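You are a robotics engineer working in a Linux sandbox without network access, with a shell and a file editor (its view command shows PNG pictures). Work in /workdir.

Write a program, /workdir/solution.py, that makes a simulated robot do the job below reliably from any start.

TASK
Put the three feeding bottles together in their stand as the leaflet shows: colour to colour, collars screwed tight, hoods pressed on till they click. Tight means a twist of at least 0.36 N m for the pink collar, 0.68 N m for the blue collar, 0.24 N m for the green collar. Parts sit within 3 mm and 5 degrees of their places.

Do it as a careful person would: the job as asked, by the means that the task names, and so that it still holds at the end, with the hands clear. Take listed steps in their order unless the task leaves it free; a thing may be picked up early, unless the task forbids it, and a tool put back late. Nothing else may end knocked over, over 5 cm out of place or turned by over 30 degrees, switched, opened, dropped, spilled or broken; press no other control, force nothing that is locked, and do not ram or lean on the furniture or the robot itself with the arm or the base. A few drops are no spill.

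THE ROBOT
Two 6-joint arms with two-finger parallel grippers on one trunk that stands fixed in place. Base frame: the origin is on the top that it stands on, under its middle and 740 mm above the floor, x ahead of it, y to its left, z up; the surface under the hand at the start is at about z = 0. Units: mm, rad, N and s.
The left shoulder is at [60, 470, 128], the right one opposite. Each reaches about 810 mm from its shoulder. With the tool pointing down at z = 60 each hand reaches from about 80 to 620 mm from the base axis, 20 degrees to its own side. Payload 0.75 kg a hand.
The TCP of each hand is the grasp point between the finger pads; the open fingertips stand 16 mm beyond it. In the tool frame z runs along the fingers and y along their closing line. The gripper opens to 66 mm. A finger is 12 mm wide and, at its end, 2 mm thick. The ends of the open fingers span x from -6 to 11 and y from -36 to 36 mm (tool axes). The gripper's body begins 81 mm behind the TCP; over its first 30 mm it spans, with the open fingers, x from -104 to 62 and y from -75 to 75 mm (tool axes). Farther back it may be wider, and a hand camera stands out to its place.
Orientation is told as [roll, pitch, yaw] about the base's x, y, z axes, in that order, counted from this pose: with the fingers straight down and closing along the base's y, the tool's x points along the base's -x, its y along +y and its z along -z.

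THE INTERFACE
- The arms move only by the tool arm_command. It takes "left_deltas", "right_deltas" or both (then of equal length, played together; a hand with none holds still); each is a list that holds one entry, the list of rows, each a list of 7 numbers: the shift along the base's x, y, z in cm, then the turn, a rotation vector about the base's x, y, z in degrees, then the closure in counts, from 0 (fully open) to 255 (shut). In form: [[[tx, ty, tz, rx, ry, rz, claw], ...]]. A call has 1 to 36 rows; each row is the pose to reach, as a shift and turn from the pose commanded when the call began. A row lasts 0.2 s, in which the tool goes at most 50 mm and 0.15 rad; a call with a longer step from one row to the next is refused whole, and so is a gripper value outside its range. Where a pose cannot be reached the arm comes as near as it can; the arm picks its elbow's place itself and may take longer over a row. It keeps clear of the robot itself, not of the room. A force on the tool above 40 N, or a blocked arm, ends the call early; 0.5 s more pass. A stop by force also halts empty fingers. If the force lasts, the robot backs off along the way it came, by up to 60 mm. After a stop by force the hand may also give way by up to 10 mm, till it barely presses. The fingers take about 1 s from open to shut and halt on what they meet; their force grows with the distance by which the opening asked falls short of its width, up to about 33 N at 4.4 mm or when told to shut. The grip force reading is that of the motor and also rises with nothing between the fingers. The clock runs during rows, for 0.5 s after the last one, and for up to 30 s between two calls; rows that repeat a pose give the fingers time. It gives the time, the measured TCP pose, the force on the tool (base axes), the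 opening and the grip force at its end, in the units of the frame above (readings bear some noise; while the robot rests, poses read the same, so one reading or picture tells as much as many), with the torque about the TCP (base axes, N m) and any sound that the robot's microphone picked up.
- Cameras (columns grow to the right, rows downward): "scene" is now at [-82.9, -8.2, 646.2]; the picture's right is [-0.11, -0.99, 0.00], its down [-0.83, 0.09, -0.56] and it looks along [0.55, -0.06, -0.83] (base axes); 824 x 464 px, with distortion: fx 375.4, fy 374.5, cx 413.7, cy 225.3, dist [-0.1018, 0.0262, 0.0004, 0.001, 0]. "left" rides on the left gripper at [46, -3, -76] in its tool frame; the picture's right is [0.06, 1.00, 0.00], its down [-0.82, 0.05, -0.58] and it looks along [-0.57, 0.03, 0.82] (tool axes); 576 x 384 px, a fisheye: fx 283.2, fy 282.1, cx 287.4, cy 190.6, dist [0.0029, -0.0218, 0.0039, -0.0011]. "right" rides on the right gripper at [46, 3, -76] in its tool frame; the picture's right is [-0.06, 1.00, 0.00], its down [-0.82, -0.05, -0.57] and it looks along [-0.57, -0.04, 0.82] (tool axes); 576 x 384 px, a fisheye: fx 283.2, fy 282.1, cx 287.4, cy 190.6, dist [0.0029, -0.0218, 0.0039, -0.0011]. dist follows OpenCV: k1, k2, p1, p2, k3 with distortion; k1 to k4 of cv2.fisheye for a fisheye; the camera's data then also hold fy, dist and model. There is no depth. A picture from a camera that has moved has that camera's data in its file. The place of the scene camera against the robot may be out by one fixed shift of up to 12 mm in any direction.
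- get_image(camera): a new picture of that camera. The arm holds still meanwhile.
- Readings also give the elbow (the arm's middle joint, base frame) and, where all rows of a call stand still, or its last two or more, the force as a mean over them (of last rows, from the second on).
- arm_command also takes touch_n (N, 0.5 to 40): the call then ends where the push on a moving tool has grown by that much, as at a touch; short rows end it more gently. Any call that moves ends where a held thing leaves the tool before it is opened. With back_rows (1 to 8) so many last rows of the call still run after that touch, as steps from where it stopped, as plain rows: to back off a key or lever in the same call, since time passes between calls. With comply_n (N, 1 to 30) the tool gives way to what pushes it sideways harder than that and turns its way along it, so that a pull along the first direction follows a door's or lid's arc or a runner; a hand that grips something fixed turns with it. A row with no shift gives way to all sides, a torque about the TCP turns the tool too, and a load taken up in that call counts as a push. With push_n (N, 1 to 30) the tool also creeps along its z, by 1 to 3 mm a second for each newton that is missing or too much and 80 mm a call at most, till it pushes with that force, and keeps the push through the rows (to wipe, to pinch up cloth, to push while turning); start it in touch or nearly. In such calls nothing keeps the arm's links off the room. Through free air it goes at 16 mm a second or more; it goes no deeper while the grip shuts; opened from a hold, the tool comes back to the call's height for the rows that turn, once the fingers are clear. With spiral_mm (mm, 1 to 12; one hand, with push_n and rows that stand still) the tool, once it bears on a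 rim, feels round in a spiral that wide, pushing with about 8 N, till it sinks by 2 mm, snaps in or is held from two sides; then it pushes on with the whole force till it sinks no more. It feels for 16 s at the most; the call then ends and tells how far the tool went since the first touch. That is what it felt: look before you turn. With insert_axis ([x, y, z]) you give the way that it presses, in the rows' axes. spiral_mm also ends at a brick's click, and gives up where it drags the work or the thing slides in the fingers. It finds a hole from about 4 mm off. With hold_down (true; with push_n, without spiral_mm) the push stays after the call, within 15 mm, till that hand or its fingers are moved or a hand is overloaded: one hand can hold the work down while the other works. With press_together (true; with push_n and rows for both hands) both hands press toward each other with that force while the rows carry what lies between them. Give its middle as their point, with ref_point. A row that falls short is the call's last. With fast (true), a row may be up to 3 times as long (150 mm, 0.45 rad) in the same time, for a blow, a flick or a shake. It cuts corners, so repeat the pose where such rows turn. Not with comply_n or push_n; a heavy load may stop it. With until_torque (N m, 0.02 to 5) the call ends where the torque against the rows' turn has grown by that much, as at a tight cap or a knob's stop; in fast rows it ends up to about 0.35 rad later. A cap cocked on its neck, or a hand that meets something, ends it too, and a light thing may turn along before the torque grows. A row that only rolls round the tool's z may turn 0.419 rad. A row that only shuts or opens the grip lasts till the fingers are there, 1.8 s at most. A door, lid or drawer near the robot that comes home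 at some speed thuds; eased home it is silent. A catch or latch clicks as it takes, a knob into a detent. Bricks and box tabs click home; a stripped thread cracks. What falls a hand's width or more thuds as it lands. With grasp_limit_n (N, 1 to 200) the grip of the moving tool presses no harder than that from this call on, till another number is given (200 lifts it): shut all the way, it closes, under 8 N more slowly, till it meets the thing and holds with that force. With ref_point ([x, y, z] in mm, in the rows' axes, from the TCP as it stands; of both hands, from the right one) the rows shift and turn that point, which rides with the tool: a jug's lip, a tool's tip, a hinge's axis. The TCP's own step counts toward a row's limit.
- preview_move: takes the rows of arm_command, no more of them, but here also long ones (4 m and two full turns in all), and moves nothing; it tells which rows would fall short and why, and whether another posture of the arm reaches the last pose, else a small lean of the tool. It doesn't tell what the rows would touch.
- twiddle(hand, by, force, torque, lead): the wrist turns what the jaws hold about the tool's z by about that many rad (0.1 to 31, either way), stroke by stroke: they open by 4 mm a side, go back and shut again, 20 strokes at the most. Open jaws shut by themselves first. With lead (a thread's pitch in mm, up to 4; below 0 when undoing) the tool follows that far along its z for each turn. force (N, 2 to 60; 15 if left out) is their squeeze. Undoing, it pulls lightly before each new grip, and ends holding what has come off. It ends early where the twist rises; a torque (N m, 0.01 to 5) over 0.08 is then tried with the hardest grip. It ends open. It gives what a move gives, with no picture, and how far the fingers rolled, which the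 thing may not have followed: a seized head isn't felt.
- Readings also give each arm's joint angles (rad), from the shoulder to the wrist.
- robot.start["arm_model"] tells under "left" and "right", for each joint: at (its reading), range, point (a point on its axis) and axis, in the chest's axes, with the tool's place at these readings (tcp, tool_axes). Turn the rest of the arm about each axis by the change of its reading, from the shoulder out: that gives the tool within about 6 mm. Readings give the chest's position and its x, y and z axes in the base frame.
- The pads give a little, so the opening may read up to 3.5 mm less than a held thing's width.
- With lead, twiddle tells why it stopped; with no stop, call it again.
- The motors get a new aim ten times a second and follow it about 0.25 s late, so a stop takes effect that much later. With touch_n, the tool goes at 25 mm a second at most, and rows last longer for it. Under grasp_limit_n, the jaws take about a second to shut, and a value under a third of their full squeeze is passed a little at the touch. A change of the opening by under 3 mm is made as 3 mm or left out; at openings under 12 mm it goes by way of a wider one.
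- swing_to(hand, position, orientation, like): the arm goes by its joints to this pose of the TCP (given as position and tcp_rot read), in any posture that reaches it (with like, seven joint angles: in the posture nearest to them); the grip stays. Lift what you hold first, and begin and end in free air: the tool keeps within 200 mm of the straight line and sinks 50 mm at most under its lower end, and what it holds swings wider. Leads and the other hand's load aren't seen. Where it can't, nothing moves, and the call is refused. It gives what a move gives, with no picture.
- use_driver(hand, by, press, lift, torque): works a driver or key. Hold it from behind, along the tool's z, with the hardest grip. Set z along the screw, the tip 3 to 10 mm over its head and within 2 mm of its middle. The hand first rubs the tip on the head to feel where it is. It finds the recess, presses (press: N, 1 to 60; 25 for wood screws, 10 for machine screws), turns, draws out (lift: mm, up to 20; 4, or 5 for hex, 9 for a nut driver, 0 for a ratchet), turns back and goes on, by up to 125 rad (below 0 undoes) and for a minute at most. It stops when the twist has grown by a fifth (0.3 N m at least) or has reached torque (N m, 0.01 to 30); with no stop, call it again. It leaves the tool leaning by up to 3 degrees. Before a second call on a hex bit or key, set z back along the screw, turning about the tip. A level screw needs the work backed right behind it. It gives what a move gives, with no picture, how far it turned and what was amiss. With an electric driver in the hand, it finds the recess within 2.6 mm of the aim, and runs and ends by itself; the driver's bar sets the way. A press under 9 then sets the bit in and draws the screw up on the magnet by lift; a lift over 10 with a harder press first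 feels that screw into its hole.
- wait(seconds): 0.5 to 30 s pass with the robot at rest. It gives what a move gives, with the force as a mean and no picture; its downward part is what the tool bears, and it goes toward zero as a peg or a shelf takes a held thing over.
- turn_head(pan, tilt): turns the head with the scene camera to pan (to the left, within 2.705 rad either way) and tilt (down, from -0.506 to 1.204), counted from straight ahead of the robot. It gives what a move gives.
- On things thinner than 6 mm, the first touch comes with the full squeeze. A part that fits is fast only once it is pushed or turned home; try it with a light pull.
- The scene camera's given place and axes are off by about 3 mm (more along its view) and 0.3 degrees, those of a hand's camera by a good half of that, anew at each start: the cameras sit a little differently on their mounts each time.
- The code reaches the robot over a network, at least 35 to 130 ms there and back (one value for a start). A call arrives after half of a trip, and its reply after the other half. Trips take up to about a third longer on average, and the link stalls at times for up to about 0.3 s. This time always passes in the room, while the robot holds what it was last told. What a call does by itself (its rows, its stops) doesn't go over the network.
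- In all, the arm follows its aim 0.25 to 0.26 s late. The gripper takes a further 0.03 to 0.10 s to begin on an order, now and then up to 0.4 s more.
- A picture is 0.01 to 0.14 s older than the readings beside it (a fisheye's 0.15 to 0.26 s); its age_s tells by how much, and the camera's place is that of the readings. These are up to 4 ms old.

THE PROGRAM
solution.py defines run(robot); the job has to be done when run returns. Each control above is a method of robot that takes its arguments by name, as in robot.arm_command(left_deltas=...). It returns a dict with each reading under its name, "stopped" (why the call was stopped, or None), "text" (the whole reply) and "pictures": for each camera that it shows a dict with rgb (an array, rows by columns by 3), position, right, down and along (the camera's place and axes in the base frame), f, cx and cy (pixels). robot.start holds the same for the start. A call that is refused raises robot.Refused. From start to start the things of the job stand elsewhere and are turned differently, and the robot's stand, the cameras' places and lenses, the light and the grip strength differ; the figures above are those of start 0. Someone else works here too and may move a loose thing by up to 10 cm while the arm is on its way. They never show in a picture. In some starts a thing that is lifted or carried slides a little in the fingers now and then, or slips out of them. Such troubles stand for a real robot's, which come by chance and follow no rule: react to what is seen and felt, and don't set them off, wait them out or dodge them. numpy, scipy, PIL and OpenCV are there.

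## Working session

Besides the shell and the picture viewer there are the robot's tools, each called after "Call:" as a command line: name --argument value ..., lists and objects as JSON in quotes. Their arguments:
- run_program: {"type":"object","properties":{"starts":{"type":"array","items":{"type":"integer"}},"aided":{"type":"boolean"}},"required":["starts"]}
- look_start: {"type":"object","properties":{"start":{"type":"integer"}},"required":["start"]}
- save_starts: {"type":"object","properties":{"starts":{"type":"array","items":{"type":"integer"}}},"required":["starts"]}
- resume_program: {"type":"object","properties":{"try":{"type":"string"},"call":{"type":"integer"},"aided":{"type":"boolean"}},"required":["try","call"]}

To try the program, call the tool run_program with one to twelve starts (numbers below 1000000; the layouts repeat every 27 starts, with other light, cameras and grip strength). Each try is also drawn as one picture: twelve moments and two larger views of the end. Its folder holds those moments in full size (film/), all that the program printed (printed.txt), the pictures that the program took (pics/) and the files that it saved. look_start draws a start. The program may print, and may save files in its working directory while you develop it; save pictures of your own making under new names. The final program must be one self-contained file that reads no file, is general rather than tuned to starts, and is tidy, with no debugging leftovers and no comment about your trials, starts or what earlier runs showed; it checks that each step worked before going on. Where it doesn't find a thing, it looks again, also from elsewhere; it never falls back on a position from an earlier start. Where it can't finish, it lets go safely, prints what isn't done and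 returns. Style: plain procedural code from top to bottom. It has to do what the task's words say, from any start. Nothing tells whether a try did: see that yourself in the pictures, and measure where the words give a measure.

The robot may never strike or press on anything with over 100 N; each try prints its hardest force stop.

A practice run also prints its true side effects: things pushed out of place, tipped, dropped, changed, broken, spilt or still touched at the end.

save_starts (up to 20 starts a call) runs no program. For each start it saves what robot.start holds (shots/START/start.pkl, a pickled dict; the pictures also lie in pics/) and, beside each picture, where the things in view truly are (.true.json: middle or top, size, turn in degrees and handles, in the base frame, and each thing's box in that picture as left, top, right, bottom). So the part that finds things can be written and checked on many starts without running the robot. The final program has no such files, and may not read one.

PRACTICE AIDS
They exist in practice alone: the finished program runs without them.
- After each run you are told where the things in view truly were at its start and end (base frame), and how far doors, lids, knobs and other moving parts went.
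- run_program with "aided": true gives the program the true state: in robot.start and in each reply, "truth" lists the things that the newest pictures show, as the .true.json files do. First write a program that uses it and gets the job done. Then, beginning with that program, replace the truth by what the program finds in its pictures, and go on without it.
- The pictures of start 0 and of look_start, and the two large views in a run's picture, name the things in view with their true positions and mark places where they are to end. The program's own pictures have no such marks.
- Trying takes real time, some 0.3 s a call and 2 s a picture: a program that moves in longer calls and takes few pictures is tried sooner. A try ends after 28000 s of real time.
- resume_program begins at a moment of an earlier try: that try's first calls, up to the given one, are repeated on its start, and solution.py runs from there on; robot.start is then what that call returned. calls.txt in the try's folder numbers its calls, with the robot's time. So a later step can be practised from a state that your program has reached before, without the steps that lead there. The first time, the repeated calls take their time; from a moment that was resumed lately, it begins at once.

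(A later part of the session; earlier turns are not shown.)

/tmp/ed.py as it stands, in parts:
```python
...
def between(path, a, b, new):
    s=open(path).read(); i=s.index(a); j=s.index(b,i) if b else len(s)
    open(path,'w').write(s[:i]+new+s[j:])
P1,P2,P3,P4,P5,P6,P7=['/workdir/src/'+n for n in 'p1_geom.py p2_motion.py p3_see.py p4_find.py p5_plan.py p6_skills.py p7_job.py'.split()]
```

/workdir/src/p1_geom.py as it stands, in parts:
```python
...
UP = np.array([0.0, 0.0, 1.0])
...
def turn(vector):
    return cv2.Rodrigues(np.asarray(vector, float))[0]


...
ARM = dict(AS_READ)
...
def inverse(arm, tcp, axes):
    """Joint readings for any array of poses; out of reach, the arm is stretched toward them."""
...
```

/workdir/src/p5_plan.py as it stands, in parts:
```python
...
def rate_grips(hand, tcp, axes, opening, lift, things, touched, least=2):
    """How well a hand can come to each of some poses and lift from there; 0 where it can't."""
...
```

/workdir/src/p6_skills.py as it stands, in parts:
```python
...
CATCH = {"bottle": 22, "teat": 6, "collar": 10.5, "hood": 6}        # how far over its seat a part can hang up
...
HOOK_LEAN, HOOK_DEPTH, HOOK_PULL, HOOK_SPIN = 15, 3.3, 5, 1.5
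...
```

```bash
cd /workdir; sed -n 1,340p src/p6*.py
```

```text
# ---------------------------------------------------------------- keeping track

SURVEY = [(290, 470, 235, 0, -5), (400, 430, 225, 45, 0), (480, 340, 215, -5, 10), (400, 330, 200, 20, 28),
          (320, 290, 235, -35, -5), (520, 290, 215, -110, 8), (470, 215, 235, -140, -6), (420, 190, 215, -55, 0),
          (370, 220, 200, -80, 30)]     # x, y, z, heading and tilt for the left hand; mirrored for the right
PARKED = (310, 440, 235, -65, 3)
WIDTH = {"ring": 4.5, "bottle": 52, "teat": 23, "collar": 54.3, "hood": 53}     # as read when gripped
SQUEEZE = {"ring": 200, "bottle": 200, "teat": 12, "collar": 200, "hood": 22}
CATCH = {"bottle": 22, "teat": 6, "collar": 10.5, "hood": 6}        # how far over its seat a part can hang up
SEATED = {"bottle": 9, "teat": 3.2, "collar": 6.5, "hood": 3.6}     # how high its rim may seem when it is in
HOOK_LEAN, HOOK_DEPTH, HOOK_PULL, HOOK_SPIN = 15, 3.3, 5, 1.5
HELD_SPREAD = [2.2, 0.7, 2.2, 0.7, 2.5, 0.7]    # a held part can slide along the pads and swing between them


def mirrored(hand, pose):
    x, y, z, heading, tilt = pose
    side = 1 if hand == "left" else -1
    return np.array([x, side * y, z], float), tool_axes(side * heading, tilt)


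def survey(robot):
    """Looks at the table from many sides, to find all things and the errors of arms and cameras."""
    READING.update(robot.start)
    for hand in HANDS:
        (tcp, axes), (place, view_axes) = read_pose(hand), told_pose(robot.start["pictures"][hand])
        MOUNT[hand] = (place - tcp) @ axes, axes.T @ view_axes
    wake(robot)
    READING.update(robot.turn_head(pan=0.0, tilt=0.9))
    views = []
    for step, poses in enumerate(zip((0, 4, 8, 7, 6, 5, 3, 2, 1), range(9))):
        goals = {hand: inverse(ARM[hand], *mirrored(hand, SURVEY[i])) for hand, i in zip(HANDS, poses)}
        drive(robot, {hand: with_lead(hand, paced(hand, [joints_now(hand), goals[hand]])) for hand in HANDS}, rest=2)
        views += [take_view(robot, camera) for camera in ("scene",) * (step < 2) + HANDS]
    calibrate(views)


def forget(*things):
    THINGS[:] = without(THINGS, things)


def as_held(thing, tcp, axes):
    return thing, (thing["foot"] - tcp) @ axes, thing["axis"] @ axes


def hold(hand, things):
    """Notes how things sit in a hand."""
    HELD[hand] = [as_held(thing, *pose_now(hand)) for thing in things]


def track_held(hand):
    tcp, axes = pose_now(hand)
    for thing, foot, axis in HELD[hand]:
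        thing.update(foot=tcp + axes @ foot, axis=axes @ axis)
        if thing["kind"] == "teat":
            thing["squash"] = LEVEL - np.clip(1 - opening_now(hand) / 29, 0, 0.3) * np.outer(axes[:, 1], axes[:, 1])


def best_fit(things, views, spread, axes, guesses):
    """Fits a body from the first guess (a shift and a turn) on, till one fits well; gives the support."""
    start, best = [dict(t) for t in things], (-1, None)
    pivot = np.mean([t["foot"] + t["axis"] * GRIP_HEIGHT[t["kind"]] for t in things], 0)
    for shift, swing in guesses:
        for thing, was in zip(things, start):
            thing.update(was)
        move_things(things, np.array(shift, float), turn(np.radians(swing)), pivot)
        trial = [dict(view) for view in views]
        adjust([(things, spread, axes)], trial, (5, 3, 2))
        score = support(things, trial)[0]
        if score > best[0] + 0.08:
            best = score, [dict(t) for t in things]
        if score > 0.62:
            break
    for thing, fitted in zip(things, best[1] if best[0] > 0.3 else start):
        thing.update(fitted)
    return best[0]


STAY = [((0, 0, 0), (0, 0, 0))]


def follow_stand(views, scene):
    """Fits the stand, with what is in it, to new pictures, and seeks it if it has been moved."""
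    group = without([t for t in THINGS if t["kind"] == "ring" or t["ring"]], carried())
    if len(group) < 3 or support(group, views)[1] < 0.5:
        return
    spread = [2, 2, 0.2, 0.05, 0.05, 1]
    if best_fit(group, views, spread, LEVEL, STAY) > 0.45:
        return
    guesses, pivot = [], np.mean([t["foot"] for t in group], 0)
    for yaw in range(-40, 41, 5):
        moved = [dict(t) for t in group]
        move_things(moved, np.zeros(3), about(2, np.radians(yaw)), pivot)
        before, THINGS[:] = list(THINGS), without(THINGS, group) + moved
        merit = slide_to_colours(scene, moved, 120)
        THINGS[:] = before
        guesses.append((merit, (np.mean([t["foot"] for t in moved], 0) - pivot, (0, 0, yaw))))
    guesses = STAY + [guess for _, guess in sorted(guesses, key=lambda g: -g[0])[:3]]
    if best_fit(group, views, [6, 6, 0.2, 0.05, 0.05, 4], LEVEL, guesses) < 0.3:
        if len(group) == 3:
            forget(*group)
        raise Setback("the stand isn't where it was")


def fit_on_seat(part, views):
    """Fits a part that may sit in its seat, hang above it or be perched on it askew; gives the support."""
    catch, leans = CATCH[part["kind"]] * UP, (12, 35, 60) if part["kind"] == "teat" else (12,)
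    askew = [(0.6 * catch, (lean * np.cos(a), lean * np.sin(a), 0)) for lean in leans for a in np.arange(6) * np.pi / 3]
    return best_fit([part], views, [2, 2, 2, 3, 3, 0.1], LEVEL, STAY + [(catch, (0, 0, 0))] + askew)


def seek(views):
    """Looks for missing things, standing or fallen, on the table and on top of the stacks."""
    for ring in rings():
        for kind in PARTS[len(stack_of(ring["colour"])):][:1]:
            part = dict(seat_of(kind, ring), ring=None, unsure=True)
            if (kind, part["colour"]) in missing() and not any(is_over(t, ring) for t in loose_parts()):
                if fit_on_seat(part, views) > 0.55 and support([part], views)[1] > 0.2:
                    THINGS.append(part)
    search(views, fallen=True)


def find_again(part, views):
    """Seeks a loose part afresh; gives it as it is found, and takes the finding out of THINGS again."""
    others = without(THINGS, [part])
    forget(part)
    seek(views)
    found = [t for t in without(THINGS, others) if name_of(t) == name_of(part)]
    nearest = sorted(found, key=lambda t: np.linalg.norm(middle_of(t) - middle_of(part)))[:1]
    forget(*nearest)
    THINGS.append(part)
    return nearest[0] if nearest else None


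def look(robot, hand):
    """Takes pictures with a hand, the head and the other hand, and follows up whatever has been moved."""
    track_held(hand)
    views = [take_view(robot, camera) for camera in (hand, "scene", OTHER[hand])]
    views[1]["play"] = views[2]["play"] = 2.5
    follow_stand(views, views[1])
    for part in loose_parts():
        score, seen = support([part], views[1:2])
        if seen > 0.25 and score > 0.55:
            part["shown"] = True
        elif seen > 0.3 and score < 0.22 and part.get("shown") and support([part], views)[0] < 0.4:
            found = find_again(part, views)
            if found and np.linalg.norm(middle_of(found) - middle_of(part)) > 8:
                part.update(found)
    return views


def refit(part, views):
    """Measures a loose part from close by."""
    spread = np.clip(rest_body(part)[1], [0, 0, 1.5, 0, 0, 0], [4, 4, 1.5, 3, 3, 3])
    score = best_fit([part], views, spread, LEVEL, STAY)
    if min(score, support([part], views[:1])[0]) < 0.42 or part.get("unsure"):
        found = find_again(part, views)
        if found:
            part.update(found, unsure=np.linalg.norm(middle_of(found) - views[0]["place"]) > 230)
        elif not (part.get("unsure") and score > 0.6):
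            forget(part)
            raise Setback(f"the {name_of(part)} isn't where it was")


def check_hold(hand, view):
    """Measures how the carried part sits in the fingers, where it may have slid; whether the picture shows it."""
    (part, _, axis), axes = HELD[hand][0], pose_now(hand)[1]
    if opening_now(hand) < 0.4 * WIDTH[part["kind"]]:
        raise Setback(f"the {name_of(part)} has slipped out")
    if part["kind"] == "bottle" and np.degrees(np.arctan2(-axis[0], -axis[2])) < BAND_IN_VIEW - 8:
        return False
    guesses = STAY + [(-drop * UP, swing * axes[:, 1]) for drop, swing in
                      ((6, 0), (0, 12), (0, -12), (12, 0), (6, 14), (6, -14), (0, 26), (0, -26), (20, 0))]
    score = best_fit([part], [view], HELD_SPREAD, axes, guesses)
    hold(hand, [part])
    return score > 0.3


def check_stack(colour, views):
    """Makes sure that what was last put over a ring is still there."""
    for top in stack_of(colour)[-1:]:
        score, seen = support([top], views)
        if seen > 0.6 and score < 0.2 and fit_on_seat(dict(top), views) < 0.4:
            forget(top)
            raise Setback(f"the {name_of(top)} has gone from its seat")


def seat_seen(part, colour, views, spread, axes):
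    """Fits a part together with what it goes onto; gives its seat as these pictures show it."""
    base = without(stack_of(colour), [part]) or [ring_of(colour)]
    kept = [dict(thing) for thing in base]
    adjust([([part], spread, axes), (base, [3, 3, 2, 0.7, 0.7, 0.01], LEVEL)], [dict(v) for v in views], (4, 3, 2))
    seat = dict(seat_of(part["kind"], ring_of(colour)), foot=base[0]["foot"] + base[0]["axis"] * SEAT[part["kind"]])
    for thing, was in zip(base, kept):
        thing.update(was)
    return seat


def sits_in(part, seat, slack):
    """Whether a part is in its seat, going by the highest point of its rim."""
    off = part["foot"] - seat["foot"]
    rim = off[2] + RADIUS[part["kind"]] * np.radians(lean_of(part["axis"]))
    return off[2] > -7 and rim < SEATED[part["kind"]] + slack and np.linalg.norm(off[:2]) < 5 + slack


def check_seated(part, colour, views):
    """Finds from pictures whether a part that is not held sits in its seat, and notes it if so."""
    seated = sits_in(part, seat_seen(part, colour, views, [2, 2, 2, 3, 3, 0.1], LEVEL), 0.8)
    part.update(seat_of(part["kind"], ring_of(colour)) if seated else {"ring": None})
    return seated


def confirm_seated(part, views):
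    """Makes sure that a part which has been let go is still in its seat."""
    if part.get("clicked"):
        return
    if fit_on_seat(part, views) < 0.3:
        forget(part)
        raise Setback(f"the {name_of(part)} isn't on its seat")
    if not check_seated(part, part["ring"], views):
        raise Setback(f"the {name_of(part)} doesn't sit right")


# ---------------------------------------------------------------- moving about

def travel(robot, hand, tcp, axes, first_try=True):
    """Moves a hand to a pose by a free way, for which the other hand may have to give way."""
    goal, other = inverse(ARM[hand], tcp, axes), OTHER[hand]
    apart = ball_gaps(*arm_balls(hand, goal, 66), *arm_balls(other, joints_now(other), 60))
    corners = route(hand, goal) if apart > 3 else None
    if corners is None and first_try and not CLAW[other]:
        travel(robot, other, *mirrored(other, PARKED), False)
        return travel(robot, hand, tcp, axes, False)
    if corners is None:
        raise Setback(f"no free way for the {hand} arm")
    TRIM[hand], CLAW[hand] = np.zeros(6), CLAW[hand] if HELD[hand] else 0
    if hand in ADRIFT:
        command_anew(robot, hand, joints_now(hand))
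    unless_stopped(drive(robot, {hand: with_lead(hand, paced(hand, corners))}, rest=2))
    place, turned = pose_now(hand)
    if hand in ADRIFT or np.linalg.norm(place - tcp) > 8 or np.linalg.norm(turn_vector(turned @ axes.T)) > 0.045:
        command_anew(robot, hand, goal)
    if np.linalg.norm(pose_now(hand)[0] - tcp) > 25:
        raise Setback(f"the {hand} arm is held up")


def park(robot, hand):
    tcp, axes = mirrored(hand, PARKED)
    if np.linalg.norm(pose_now(hand)[0] - tcp) > 20:
        travel(robot, hand, tcp, axes)


def stand_by(robot, hand, goal, poses):
    """Keeps a hand clear of some poses of the other; it watches what is put on top of a bottle."""
    joints = watching_joints(hand, goal, poses) if goal["ring"] and goal["kind"] != "bottle" else None
    if joints is None:
        park(robot, hand)
    elif np.abs(joints - joints_now(hand)).max() > 0.03:
        travel(robot, hand, *forward(ARM[hand], joints)[:2])


def come_near(robot, hand, tcp, axes):
    """Brings a hand to where its approach to a pose begins, and looks from there."""
    travel(robot, hand, tcp - APPROACH * axes[:, 2], axes)
    return look(robot, hand)


def reach_in(robot, hand, tcp, axes, opening):
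    CLAW[hand] = claw_for(opening)
    unless_stopped(glide(robot, hand, tcp, axes, rest=0))
    if np.linalg.norm(settle(robot, hand, GRIP_POINT, tcp + axes @ GRIP_POINT, 1.6, 2)) > 7:
        raise Setback(f"something is in the {hand} hand's way")


def close_on(robot, hand, kind, squeeze):
    set_grip(robot, hand, 255, squeeze)
    if abs(opening_now(hand) - WIDTH[kind]) > (4 if kind == "teat" else 3):
        set_grip(robot, hand, 255, squeeze)
    if abs(opening_now(hand) - WIDTH[kind]) > (7 if kind == "teat" else 3.5):
        raise Setback(f"the {hand} hand didn't get hold of the {kind}")


def let_go(robot, hand, opening=66):
    """Opens a hand and draws it back along its fingers."""
    track_held(hand)
    for thing, _, _ in HELD[hand]:
        thing.pop("squash", None)
    HELD[hand] = []
    set_grip(robot, hand, claw_for(opening))
    tcp, axes = pose_now(hand)
    glide(robot, hand, tcp - APPROACH * axes[:, 2] + 2 * UP, axes)


def lift(robot, hand, height):
    tcp, axes = pose_now(hand)
    unless_stopped(glide(robot, hand, tcp + height * UP, axes))
    track_held(hand)


# ---------------------------------------------------------------- handling things

def pick_up(robot, hand, part, axes):
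    """Takes a loose part, from where the approach begins, and lifts it."""
    reach_in(robot, hand, grip_tcp(part, axes), axes, OPENING[part["kind"]])
    part["from"] = {key: part[key] for key in ("kind", "colour", "foot", "axis", "ring")}
    close_on(robot, hand, part["kind"], SQUEEZE[part["kind"]])
    tcp, axes = pose_now(hand)
    part["foot"] = part["foot"] + axes[:, 1] * ((tcp - grip_tcp(part, axes)) @ axes[:, 1])
    hold(hand, [part])
    lift(robot, hand, LIFT[part["kind"]])
    check_hold(hand, take_view(robot, hand))


def sight(robot, hand, goal):
    """Measures the carried part against its goal; gives the goal as it now is."""
    views = look(robot, hand)
    part, seen = HELD[hand][0][0], check_hold(hand, views[0])
    if not goal["ring"]:
        return goal
    if not seen:
        raise Setback(f"can't see how the {name_of(part)} sits in the hand")
    if part["foot"][2] > goal["foot"][2] + 30:
        check_stack(goal["ring"], views)
    seat = seat_seen(part, goal["ring"], views, HELD_SPREAD, pose_now(hand)[1])
    hold(hand, [part])
    return seat


def is_lined_up(part, goal):
    return np.linalg.norm((part["foot"] - goal["foot"])[:2]) < 10 and part["axis"] @ goal["axis"] > 0.99


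def hover_over(robot, hand, goal):
    """Carries the part to above its goal, also if the stand is moved meanwhile; gives the goal as it then is."""
    for _ in range(4):
        pose = placing_pose(hand, goal, *HELD[hand][0])
        if pose is None:
            break
        stand_by(robot, OTHER[hand], goal, [pose])
```

```bash
cd /workdir; sed -n 341,660p src/p6*.py
```

```text
        travel(robot, hand, pose[0] + LIFT[goal["kind"]] * UP, pose[1])
        goal = sight(robot, hand, goal)
        if is_lined_up(HELD[hand][0][0], goal):
            return goal
    raise Setback(f"can't bring the {goal['kind']} to its place")


def line_up(robot, hand, goal, height):
    """Brings the carried part, straight, to a height over its goal; gives the tool axes for that."""
    _, foot, axis = HELD[hand][0]
    axes = pose_now(hand)[1]
    axes = turn(np.cross(axes @ axis, goal["axis"])) @ axes
    unless_stopped(glide(robot, hand, goal["foot"] + height * UP - axes @ foot, axes, step=12, rest=0))
    return axes


def lower(robot, hand, goal, height):
    """Lowers the carried part straight down to a height over its goal; gives the height that it comes to."""
    track_held(hand)
    part, (tcp, axes) = HELD[hand][0][0], pose_now(hand)
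    drop = part["foot"][2] - goal["foot"][2] - height
    change = inverse(ARM[hand], tcp - drop * UP, axes) - inverse(ARM[hand], tcp, axes)
    unless_stopped(nudge(robot, hand, change, int(abs(drop) / 4) + 1))
    track_held(hand)
    return part["foot"][2] - goal["foot"][2]


def wiggle(robot, hand, seat, axes, radius):
    """Circles with a part that hangs on a rim, pressing lightly; gives the height that it comes to."""
    part, foot, _ = HELD[hand][0]
    angles = np.arange(1, 12) * np.pi / 4
    circle = np.column_stack([np.cos(angles), np.sin(angles), 0 * angles]) * np.r_[0.6, [1] * 8, 0.6, 0][:, None]
    centre = np.append(seat["foot"][:2], max(part["foot"][2] - 3, seat["foot"][2]))
    path = inverse(ARM[hand], centre + radius * circle - axes @ foot, axes)
    unless_stopped(drive(robot, {hand: with_lead(hand, path, -2.5 * UP)}))
    track_held(hand)
    return part["foot"][2] - seat["foot"][2]


def insert(robot, hand, seat):
    """One try at sliding the carried part straight down into its seat."""
    catch = CATCH[seat["kind"]]
    axes = line_up(robot, hand, seat, catch + 5)
    if settle(robot, hand, HELD[hand][0][1], seat["foot"] + (catch + 5) * UP, 0.8, 3)[2] < -6:
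        raise Setback(f"something lies on the {seat['kind']}'s seat")
    if catch > 8:
        height = lower(robot, hand, seat, catch - 8)
        for radius in (2, 3.5):
            if height > catch - 3.2:
                height = wiggle(robot, hand, seat, axes, radius)
        if height > catch - 3.2 or height < 1.5:
            return
    lower(robot, hand, seat, -2)


def hook_on(robot, hand, seat, attempt):
    """One try at putting the carried hood, which fits too closely to go on straight, over its collar.

    The hood's rim is lowered aslant beside the collar and drawn against it, which centres it; then it is righted.
    """
    (_, foot, axis), axes = HELD[hand][0], pose_now(hand)[1]
    straight = turn(np.cross(axes @ axis, UP)) @ axes
    ahead = unit((seat["foot"] - ARM[hand]["shoulder"]) * [1, 1, 0])
    roll = ahead + UP * np.clip(straight[2, 2] / (straight[:, 2] @ ahead + 1e-9), -HOOK_SPIN, HOOK_SPIN)
    swings = np.array([turn(way * np.radians(HOOK_LEAN) * roll) for way in (1, -1)])
    hooked = seat["foot"] + (CATCH["hood"] - HOOK_DEPTH + 25 * np.sin(np.radians(HOOK_LEAN))) * UP
    merit = rate_grips(hand, hooked - swings @ straight @ foot, swings @ straight, WIDTH["hood"], 0,
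                       without(THINGS, carried()), stack_of(seat["ring"]), -2)
    if not merit.any():
        return insert(robot, hand, seat)
    swing = swings[merit.argmin() if merit.all() and attempt % 2 else merit.argmax()]
    side, aslant = unit(swing[:, 2] * [1, 1, 0]), swing @ straight
    beside = hooked + 4.5 * side
    unless_stopped(glide(robot, hand, beside + 8 * UP - aslant @ foot, aslant, step=12, rest=0))
    if settle(robot, hand, foot, beside + 8 * UP, 1.2, 2)[2] < -6:
        raise Setback("something lies on the hood's seat")
    settle(robot, hand, foot, beside, 2, 3, 1.2)
    ease(robot, hand, foot, point_now(hand, foot) - (4.5 + HOOK_PULL) * side, pose_now(hand)[1])
    ease(robot, hand, foot, seat["foot"] - (HOOK_PULL - 1) * side + UP, straight)
    ease(robot, hand, foot, seat["foot"] - 2 * UP, straight)


def put_in(robot, hand, seat):
    """Puts the carried part into its seat, and lets go once the pictures show that it is in."""
    part, colour = HELD[hand][0][0], seat["ring"]
    seat = hover_over(robot, hand, seat)
    SOUNDS.clear()
    for attempt in range(7):
        if part["kind"] == "hood":
            hook_on(robot, hand, seat, attempt)
        else:
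            insert(robot, hand, seat)
        seat = sight(robot, hand, seat)
        part["clicked"] = part["kind"] == "hood" and heard_click()
        if part["clicked"] or sits_in(part, seat, (0.12 if part["kind"] == "teat" else 0.35) * attempt):
            break
        if attempt % 3 == 2 or not is_lined_up(part, seat):
            lift(robot, hand, LIFT[part["kind"]] - 10)
            seat = hover_over(robot, hand, seat)
    else:
        raise Setback(f"the {name_of(part)} doesn't go into its seat")
    let_go(robot, hand, OPENING[part["kind"]])
    part.update(seat_of(part["kind"], ring_of(colour)), shown=False, far=False)
    confirm_seated(part, look(robot, hand))


def put_down(robot, hand, place):
    """Sets the carried part down on the table."""
    part = HELD[hand][0][0]
    hover_over(robot, hand, place)
    if not is_vacant(place):
        raise Setback("something lies where the part was to go")
    line_up(robot, hand, place, 3)
    lower(robot, hand, place, -2)
    let_go(robot, hand, OPENING[part["kind"]])
    part.update(settled(place), shown=False, far=False)
    refit(part, look(robot, hand))


def transfer(robot, part, goal):
    """Brings a loose part to a place on the table or into its seat."""
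    _, hand, axes = best_link(part, goal, THINGS)
    tcp, axis = grip_tcp(part, axes), part["axis"]
    placing = placing_pose(hand, goal, *as_held(part, tcp, axes))
    stand_by(robot, OTHER[hand], goal, [(tcp, axes)] + ([placing] if placing else []))
    MISFIRES.append((hand, tcp, axes))
    views = come_near(robot, hand, tcp, axes)
    MISFIRES.pop()
    refit(part, views)
    if goal["ring"] and is_over(part, goal) and check_seated(part, goal["ring"], views):
        return
    axes = turn(np.cross(axis, part["axis"])) @ axes
    moved = np.linalg.norm(grip_tcp(part, axes) - tcp) > 8 or axis @ part["axis"] < 0.95
    if moved or not rate_at(hand, part, grip_tcp(part, axes)[None], axes[None], THINGS, -1).any():
        raise Setback(f"the {name_of(part)} needs another grip")
    MISFIRES.append((hand, grip_tcp(part, axes), axes))
    pick_up(robot, hand, part, axes)
    (put_in if goal["ring"] else put_down)(robot, hand, goal)
    MISFIRES.pop()


def set_stand_down(robot, hand, tcp, axes):
    stand = rings()
    unless_stopped(glide(robot, hand, tcp - 2 * UP, axes, step=12))
    let_go(robot, hand, OPENING["ring"])
    for ring in stand:
        ring.update(foot=np.append(ring["foot"][:2], PLATE_TOP), axis=UP, carried=True)
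    views = look(robot, hand)
    adjust([rest_body(ring) for ring in stand], views, (3, 2))


def carry_stand(robot, goal):
    """Takes the empty stand by the wall of its middle ring and sets it down elsewhere."""
    merit, hand, start, end = stand_link(goal)
    if not merit:
        raise Setback("no grip on the stand")
    stand = rings()
    before = stand[1]["foot"]
    park(robot, OTHER[hand])
    come_near(robot, hand, *start)
    shift = stand[1]["foot"] - before
    if np.linalg.norm(shift) > 6:
        raise Setback("the stand has been moved")
    reach_in(robot, hand, start[0] + shift, start[1], OPENING["ring"])
    close_on(robot, hand, "ring", SQUEEZE["ring"])
    hold(hand, stand)
    stand[0]["from"] = start
    unless_stopped(glide(robot, hand, start[0] + LIFT["ring"] * UP, start[1], rest=0))
    travel(robot, hand, end[0] + LIFT["ring"] * UP, end[1])
    look(robot, hand)
    if any(off_stand(hull_points(part), goal).min() < 52 for part in loose_parts()):
        raise Setback("something lies where the stand was to go")
    set_stand_down(robot, hand, *end)


# ---------------------------------------------------------------- screwing and pressing

TIGHT = {"pink": 0.36, "blue": 0.68, "green": 0.24}     # N m
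FINGER_END = np.array([6.0, 0.0, 16.0])     # in tool axes
SCREW_PUSH = 20     # N; without it the thread jams before the collar is down


def heading_now(hand, near):
    across = pose_now(hand)[1][:, 1]
    return near + (np.degrees(np.arctan2(-across[0], across[1])) - near + 180) % 360 - 180


def twist_on(hand, ring):
    """The torque about a bottle's axis with which a hand is pushed anticlockwise."""
    lever = (pose_now(hand)[0] - ring["foot"]) / 1000
    return READING[hand + "_ft_torque"][2] + np.cross(lever, READING[hand + "_force"])[2]


def around_collar(plan, collar, headings, pushes):
    """Commands that take the turning hand through some headings about a collar, pressing down on it."""
    axes = tool_axes(np.array(headings, float), plan["tilt"])
    joints = inverse(ARM[plan["turner"]], grip_tcp(collar, axes), axes)
    return {plan["turner"]: with_lead(plan["turner"], joints, -np.outer(pushes + np.zeros(len(joints)), UP))}


def screw_stroke(robot, plan, collar):
    """Turns the gripped collar clockwise through one stroke, or till it is tight; gives the heading reached."""
    hand, need = plan["turner"], TIGHT[collar["colour"]]
    heading, last = plan["first"], plan["first"] - plan["stroke"]
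    unless_stopped(drive(robot, around_collar(plan, collar, [heading] * 2, np.array([0.5, 1]) * SCREW_PUSH), rest=0))
    while heading > last - 8 * bool(collar["wary"]) + 0.1:
        if collar["wary"]:
            heading -= 2.5
            if drive(robot, around_collar(plan, collar, [heading], SCREW_PUSH)):
                return heading_now(hand, heading)
        else:
            pace = 7.5 if collar["turned"] + plan["stroke"] < 0.85 * THREAD_TURN else 4.5
            headings = np.linspace(heading, last, int((heading - last) / pace) + 2)[1:]
            reason = drive(robot, around_collar(plan, collar, headings, SCREW_PUSH), rest=0, until_torque=0.2)
            heading = heading_now(hand, last) if reason else last
            if reason == OUT_OF_REACH:
                break
            if reason:
                collar["wary"] = 6
                continue
        own = twist_on(hand, collar)
        twist = (own - twist_on(OTHER[hand], collar)) / 2
        if twist >= need + 0.15 and own >= need + 0.18:
            collar["tight"] = True
            break
        collar["wary"] = 4 if twist > 0.25 else max(collar["wary"] - 1, 0)
    return heading


def screw_collar(robot, ring, plan):
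    """Holds a bottle with one hand and screws its collar tight with the other."""
    turner, holder = plan["turner"], OTHER[plan["turner"]]
    collar, before = stack_of(ring["colour"])[2], ring["foot"]
    hold_offset = plan["hold_height"] * UP - plan["hold_axes"] @ GRIP_POINT
    axes = tool_axes(plan["first"], plan["tilt"])
    park(robot, turner)
    come_near(robot, holder, ring["foot"] + hold_offset, plan["hold_axes"])
    if np.linalg.norm(ring["foot"] - before) > 6:
        raise Setback("the stand has been moved")
    reach_in(robot, holder, ring["foot"] + hold_offset, plan["hold_axes"], 66)
    close_on(robot, holder, "bottle", 200)
    come_near(robot, turner, grip_tcp(collar, axes), axes)
    reach_in(robot, turner, grip_tcp(collar, axes), axes, 66)
    collar.setdefault("turned", 0)
    collar["wary"] = 0
    for _ in range(int(2 * THREAD_TURN / plan["stroke"]) + 2):
        close_on(robot, turner, "collar", 200)
        heading = screw_stroke(robot, plan, collar)
        collar["turned"] += plan["first"] - heading_now(turner, heading)
        sunk = THREAD_DEPTH * np.clip(collar["turned"] / THREAD_TURN, 0, 1)
        collar["foot"] = np.append(collar["foot"][:2], ring["foot"][2] + SEAT["collar"] - sunk)
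        heading -= 2 * bool(collar["wary"])
        back = np.linspace(heading, plan["first"], int(abs(plan["first"] - heading) / 7.5) + 2)[1:]
        headings = [heading] * 5 + ([] if collar.get("tight") else list(back))
        pushes, claws = np.zeros(len(headings)), np.zeros(len(headings))
        pushes[0], claws[:2] = SCREW_PUSH / 2, 255
        unless_stopped(drive(robot, around_collar(plan, collar, headings, pushes), rest=0, claws=claws))
        if collar.get("tight"):
            break
        if turner in ADRIFT:
            command_anew(robot, turner, inverse(ARM[turner], grip_tcp(collar, axes), axes))
    else:
        raise Setback(f"the {name_of(collar)} doesn't get tight")
    let_go(robot, turner)
    let_go(robot, holder)
    park(robot, turner)
    look(robot, holder)


def heard_click():
    return any(word in sound for sound in SOUNDS for word in ("snap", "click"))


def pressing_pose(top, colour):
    """Hand, TCP and tool axes for pressing on a point with shut fingers: steep, and in the arm's own plane."""
    tilts, offs = combinations(np.arange(0, 66, 5), [0, -10, 10, -20, 20])
    choices = []
    for hand in HANDS:
        axes = tool_axes(bearing(hand, top) + offs, tilts)
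        tcp = top - axes @ FINGER_END
        merit = rate_grips(hand, tcp, axes, 0, 35, THINGS, stack_of(colour)) * np.exp(-(tilts + 2 * np.abs(offs)) / 80)
        merit *= 1.3 if np.linalg.norm(pose_now(hand)[0] - top) < 130 else 1
        choices.append((merit.max(), hand, tcp[merit.argmax()], axes[merit.argmax()]))
    merit, *pose = max(choices, key=lambda c: c[0])
    if not merit:
        raise Setback(f"no room to press the {colour} hood")
    return pose


def press_hood(robot, hood):
    """Presses with shut fingers on a hood that has been laid on, harder and harder, till it clicks."""
    before = hood["foot"]
    hand, tcp, axes = pressing_pose(before + HEIGHT["hood"] * UP, hood["ring"])
    stand_by(robot, OTHER[hand], hood, [(tcp, axes)])
    travel(robot, hand, tcp + 35 * UP, axes)
    set_grip(robot, hand, 255)
    views = look(robot, hand)
    if np.linalg.norm(hood["foot"] - before) > 6:
        raise Setback("the stand has been moved")
    confirm_seated(hood, views)
    top = hood["foot"] + HEIGHT["hood"] * UP
    unless_stopped(glide(robot, hand, top + 7 * UP - axes @ FINGER_END, axes, rest=0))
    settle(robot, hand, FINGER_END, top + 7 * UP, 1.8, 2)
    hood["presses"] = hood.get("presses", 0) + 1
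    SOUNDS.clear()
    aim = top
    for push in (4, 12, 18, 23, 28, 33, 36 + 6 * hood["presses"]):
        joints = inverse(ARM[hand], aim - axes @ FINGER_END, axes)[None]
        stopped = drive(robot, {hand: with_lead(hand, joints, -push * UP)})
        drift = (point_now(hand, FINGER_END) - top) * [1, 1, 0]
        if stopped or heard_click() or np.linalg.norm(drift) > 11:
            break
        aim = aim - 0.8 * drift * (np.linalg.norm(drift) > 2.5)
    if not stopped:
        drive(robot, {hand: with_lead(hand, joints.repeat(2, 0), np.outer([-push / 2, -3], UP))}, rest=0)
    glide(robot, hand, top + 35 * UP - axes @ FINGER_END, axes)
    CLAW[hand], hood["clicked"] = 0, heard_click()
    confirm_seated(hood, look(robot, hand))
    if not hood["clicked"]:
        raise Setback(f"the {name_of(hood)} hasn't clicked")
```

```bash
cd /workdir; cat src/p7*.py
```

```text
# ---------------------------------------------------------------- the job

TIME_ALLOWED = 2400     # s
NOT_FOUND = []          # what was still missing after the last look around


def look_around(robot):
    """Looks for what is missing, with the head and then from place after place with the hands."""
    for hand in HANDS:
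        park(robot, hand)
    views = [take_view(robot, camera) for camera in ("scene",) + HANDS]
    seek(views)
    for i, hand in product((4, 7, 2, 5, 1, 0, 3, 6), HANDS):
        pose = mirrored(hand, SURVEY[i])
        if missing() and travel_gaps(hand, inverse(ARM[hand], *pose)) > 15:
            travel(robot, hand, *pose)
            views = views[:1] + views[-2:] + [take_view(robot, hand)]
            seek(views[::-1])
    NOT_FOUND[:] = missing()


def put_back(robot, hand):
    """Sets down what a hand holds, where it came from or at another free place; or notes that it has slipped out."""
    held = [thing for thing, _, _ in HELD[hand]]
    part, kind = held[0], held[0]["kind"]
    set_grip(robot, hand, 255, SQUEEZE[kind])
    if opening_now(hand) < 0.4 * WIDTH[kind]:
        HELD[hand] = []
        part.pop("squash", None)
        forget(*held)
        READING.update(robot.wait(seconds=2))
        return
    if travel_gaps(hand, joints_now(hand)) < 5:
        lift(robot, hand, LIFT[kind] - 10)
    if kind == "ring":
        travel(robot, hand, part["from"][0] + LIFT[kind] * UP, part["from"][1])
        return set_stand_down(robot, hand, *part["from"])
    check_hold(hand, take_view(robot, hand))
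    lying = postures(kind, True)[2::3]
    for axes in ([UP], [unit(UP + 0.16 * axis) for axis in lying], lying):
        for place in [part["from"]] + free_places(part, rings(), axes, [hand]):
            if is_vacant(place) and placing_pose(hand, place, *HELD[hand][0]):
                return put_down(robot, hand, place)


def recover(robot, hand):
    """Frees a hand after a setback; what can't be put back is let down as far as there is room."""
    for _ in range(3):
        if HELD[hand]:
            attempt(robot, put_back, hand)
    if HELD[hand]:
        tcp, axes = pose_now(hand)
        path = line_to(hand, tcp * [1, 1, 0], axes, 2)
        free = np.cumprod(travel_gaps(hand, path) > 0).sum()
        drive(robot, {hand: with_lead(hand, paced(hand, path[:max(free, 2)], 8))})
        forget(*[thing for thing, _, _ in HELD[hand]])
    if CLAW[hand] > 0 or travel_gaps(hand, joints_now(hand)) < 5:
        let_go(robot, hand, min(opening_now(hand) + 20, 66))


def attempt(robot, step, *arguments):
    """Carries out a step; whether it went without a setback."""
    try:
        step(robot, *arguments)
        return True
    except Exception as setback:
        print("Setback:", setback)
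        return False


def persist(robot, step, *arguments):
    """Carries out a step once all things have been looked for, and tries again after setbacks."""
    for _ in range(7):
        if READING["clock"] > TIME_ALLOWED:
            return
        searched = missing() == NOT_FOUND or attempt(robot, look_around)
        if searched and (len(rings()) < 3 or attempt(robot, step, *arguments)):
            return
        for hand in sorted(HANDS, key=lambda h: -pose_now(h)[0][2]):
            attempt(robot, recover, hand)


def grips_on(part, things):
    return sum(np.count_nonzero(grip_table(hand, part, things)) for hand in HANDS)


def move_aside(robot, part, stand):
    """Moves a part, or else a neighbour that hems it in, to a place where it can wait; whether it could."""
    part["far"] = not grips_on(dict(part, far=False), without(THINGS, loose_parts()))
    nearest = sorted(without(loose_parts(), [part]), key=lambda t: np.linalg.norm(middle_of(t) - middle_of(part)))[:3]
    hemming = [(t,) for t in nearest if grips_on(part, without(THINGS, [t])) > 1.5 * grips_on(part, THINGS)]
    nearer = [(part, False, False)] * (not part.get("moves"))
    for thing, *manner in [(part,)] + hemming + nearer + [(part, True)] + [(t,) for t in nearest[:2]]:
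        place = waiting_place(thing, stand, *manner) if thing.get("moves", 0) < 3 else None
        if place:
            thing["moves"] = thing.get("moves", 0) + 1
            transfer(robot, thing, place)
            return True
    return False


def set_up_stand(robot):
    """Puts the empty stand where both hands can work on all three bottles, and clears its surroundings."""
    if any(thing["ring"] for thing in THINGS):
        return
    fit = fit_for_work(rings(), 0.6 if rings()[0].get("carried") else 1)
    goal = None if fit else best_stand_place(1) or best_stand_place(0.6)
    if goal:
        for part in loose_parts():
            if in_the_way(part, goal):
                move_aside(robot, part, goal)
        if any(off_stand(hull_points(part), goal).min() < 55 for part in loose_parts()):
            raise Setback("the stand's new place isn't clear")
        carry_stand(robot, goal)
        if not fit_for_work(rings(), 0.6):
            raise Setback("the stand doesn't stand well")
    for part in loose_parts():
        if in_the_way(part, rings()):
            move_aside(robot, part, rings())


def part_for(seat):
    """The loose part that had best go to a seat; the teats are shared out among the bottles that lack one."""
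    parts = [t for t in loose_parts() if name_of(t) == name_of(seat)]
    if len(parts) < 2:
        return parts[0] if parts else None
    seats = [seat] + [seat_of("teat", ring) for ring in rings()
                      if ring["colour"] != seat["ring"] and len(stack_of(ring["colour"])) < 2]
    worth = [[np.log1p(best_link(part, s, THINGS)[0]) + 9 * is_over(part, s) for part in parts] for s in seats[:len(parts)]]
    part = parts[linear_sum_assignment(worth, maximize=True)[1][0]]
    part["for"] = seat["ring"]
    return part


def seat_part(robot, kind, colour):
    """Puts the part of a kind into its seat over the ring of a colour, if it is that part's turn there."""
    stack = stack_of(colour)
    if len(stack) != PARTS.index(kind) or (kind == "hood" and not stack[2].get("tight")):
        return
    for _ in range(4):
        seat = seat_of(kind, ring_of(colour))
        part = part_for(seat)
        if part and best_link(part, seat, THINGS)[0] > 0:
            return transfer(robot, part, seat)
        if not part or not move_aside(robot, part, rings()):
            return


def tighten(robot, colour):
    """Screws a collar tight, after moving aside any part that would be in the hands' way."""
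    stack, ring = stack_of(colour), ring_of(colour)
    if len(stack) != 3 or stack[2].get("tight"):
        return
    plan, unhindered = screw_plan(ring, THINGS), screw_plan(ring, without(THINGS, loose_parts()))
    if unhindered and (not plan or plan["hold_merit"] < 0.5 * unhindered["hold_merit"]):
        wrist = ring["foot"] - 120 * unhindered["hold_axes"][:, 2]
        if move_aside(robot, min(loose_parts(), key=lambda t: np.linalg.norm(middle_of(t) - wrist)), rings()):
            plan = screw_plan(ring, THINGS)
    if not plan:
        raise Setback(f"no room to screw the {colour} collar")
    screw_collar(robot, ring, plan)


def click_hood(robot, colour):
    stack = stack_of(colour)
    if len(stack) == 4 and not stack[3].get("clicked") and stack[3].get("presses", 0) < 3:
        press_hood(robot, stack[3])


def inspect(robot):
    """Looks whether all that has been put together is still in its place."""
    for hand in HANDS:
        park(robot, hand)
    views = look(robot, "left")
    for colour in COLOURS:
        check_stack(colour, views)


def left_to_do():
    undone = []
    for colour in COLOURS:
        stack = stack_of(colour)
        undone += [f"the {kind} of the {colour} bottle isn't in place" for kind in PARTS[len(stack):]]
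        undone += [f"the {name_of(t)} isn't {state}" for t in stack
                   for kind, state in (("collar", "tight"), ("hood", "clicked")) if t["kind"] == kind and not t.get(state)]
    return undone


def run(robot):
    survey(robot)
    persist(robot, set_up_stand)
    for _ in range(2):
        for kind, _, colour in product(PARTS[:3], range(2), COLOURS):
            persist(robot, seat_part, kind, colour)
        for colour in COLOURS:
            persist(robot, tighten, colour)
        for _, colour in product(range(2), COLOURS):
            persist(robot, seat_part, "hood", colour)
            persist(robot, click_hood, colour)
        persist(robot, inspect)
        if not left_to_do():
            break
        if missing():
            NOT_FOUND.clear()
    for hand in HANDS * 2:
        attempt(robot, park, hand)
    for undone in left_to_do():
        print("Not done:", undone)
```

```bash
cd /workdir; cat > /tmp/e1.py <<'EOF'
from ed import *
between(P6,"    roll = ahead + UP * np.clip(","    merit = rate_grips(hand, hooked - swings",'''    hooked = seat["foot"] + (CATCH["hood"] - HOOK_DEPTH + 25 * np.sin(np.radians(HOOK_LEAN))) * UP
    rolls = np.radians(HOOK_LEAN) * (ahead + np.linspace(-HOOK_SPIN, HOOK_SPIN, 13)[:, None] * UP)
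    swings = np.array([[turn(way * roll) for roll in rolls] for way in (1, -1)])
    joints = inverse(ARM[hand], hooked - swings @ straight @ foot, swings @ straight)
    effort = np.abs(joints - inverse(ARM[hand], seat["foot"] - straight @ foot, straight)) @ [1, 6, 0.3, 0, 0, 0]
    swings = swings[[0, 1], effort.argmin(1)]
''')
EOF
cat ed.py; python3 /tmp/e1.py; sed -n '/^def hook_on/,/^def put_in/p' src/p6*.py
```

```text
def sub(path, old, new, count=1):
    s=open(path).read()
    assert s.count(old)>=1, (path, old[:60])
    assert count!=1 or s.count(old)==1, (path, 'many', old[:60])
    open(path,'w').write(s.replace(old,new))
def between(path, a, b, new):
    s=open(path).read(); i=s.index(a); j=s.index(b,i) if b else len(s)
    open(path,'w').write(s[:i]+new+s[j:])
P1,P2,P3,P4,P5,P6,P7=['/workdir/src/'+n for n in 'p1_geom.py p2_motion.py p3_see.py p4_find.py p5_plan.py p6_skills.py p7_job.py'.split()]
def hook_on(robot, hand, seat, attempt):
    """One try at putting the carried hood, which fits too closely to go on straight, over its collar.

    The hood's rim is lowered aslant beside the collar and drawn against it, which centres it; then it is righted.
    """
    (_, foot, axis), axes = HELD[hand][0], pose_now(hand)[1]
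    straight = turn(np.cross(axes @ axis, UP)) @ axes
    ahead = unit((seat["foot"] - ARM[hand]["shoulder"]) * [1, 1, 0])
    hooked = seat["foot"] + (CATCH["hood"] - HOOK_DEPTH + 25 * np.sin(np.radians(HOOK_LEAN))) * UP
    rolls = np.radians(HOOK_LEAN) * (ahead + np.linspace(-HOOK_SPIN, HOOK_SPIN, 13)[:, None] * UP)
    swings = np.array([[turn(way * roll) for roll in rolls] for way in (1, -1)])
    joints = inverse(ARM[hand], hooked - swings @ straight @ foot, swings @ straight)
    effort = np.abs(joints - inverse(ARM[hand], seat["foot"] - straight @ foot, straight)) @ [1, 6, 0.3, 0, 0, 0]
    swings = swings[[0, 1], effort.argmin(1)]
    merit = rate_grips(hand, hooked - swings @ straight @ foot, swings @ straight, WIDTH["hood"], 0,
                       without(THINGS, carried()), stack_of(seat["ring"]), -2)
    if not merit.any():
        return insert(robot, hand, seat)
    swing = swings[merit.argmin() if merit.all() and attempt % 2 else merit.argmax()]
    side, aslant = unit(swing[:, 2] * [1, 1, 0]), swing @ straight
    beside = hooked + 4.5 * side
    unless_stopped(glide(robot, hand, beside + 8 * UP - aslant @ foot, aslant, step=12, rest=0))
    if settle(robot, hand, foot, beside + 8 * UP, 1.2, 2)[2] < -6:
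        raise Setback("something lies on the hood's seat")
    settle(robot, hand, foot, beside, 2, 3, 1.2)
    ease(robot, hand, foot, point_now(hand, foot) - (4.5 + HOOK_PULL) * side, pose_now(hand)[1])
    ease(robot, hand, foot, seat["foot"] - (HOOK_PULL - 1) * side + UP, straight)
    ease(robot, hand, foot, seat["foot"] - 2 * UP, straight)


def put_in(robot, hand, seat):
```

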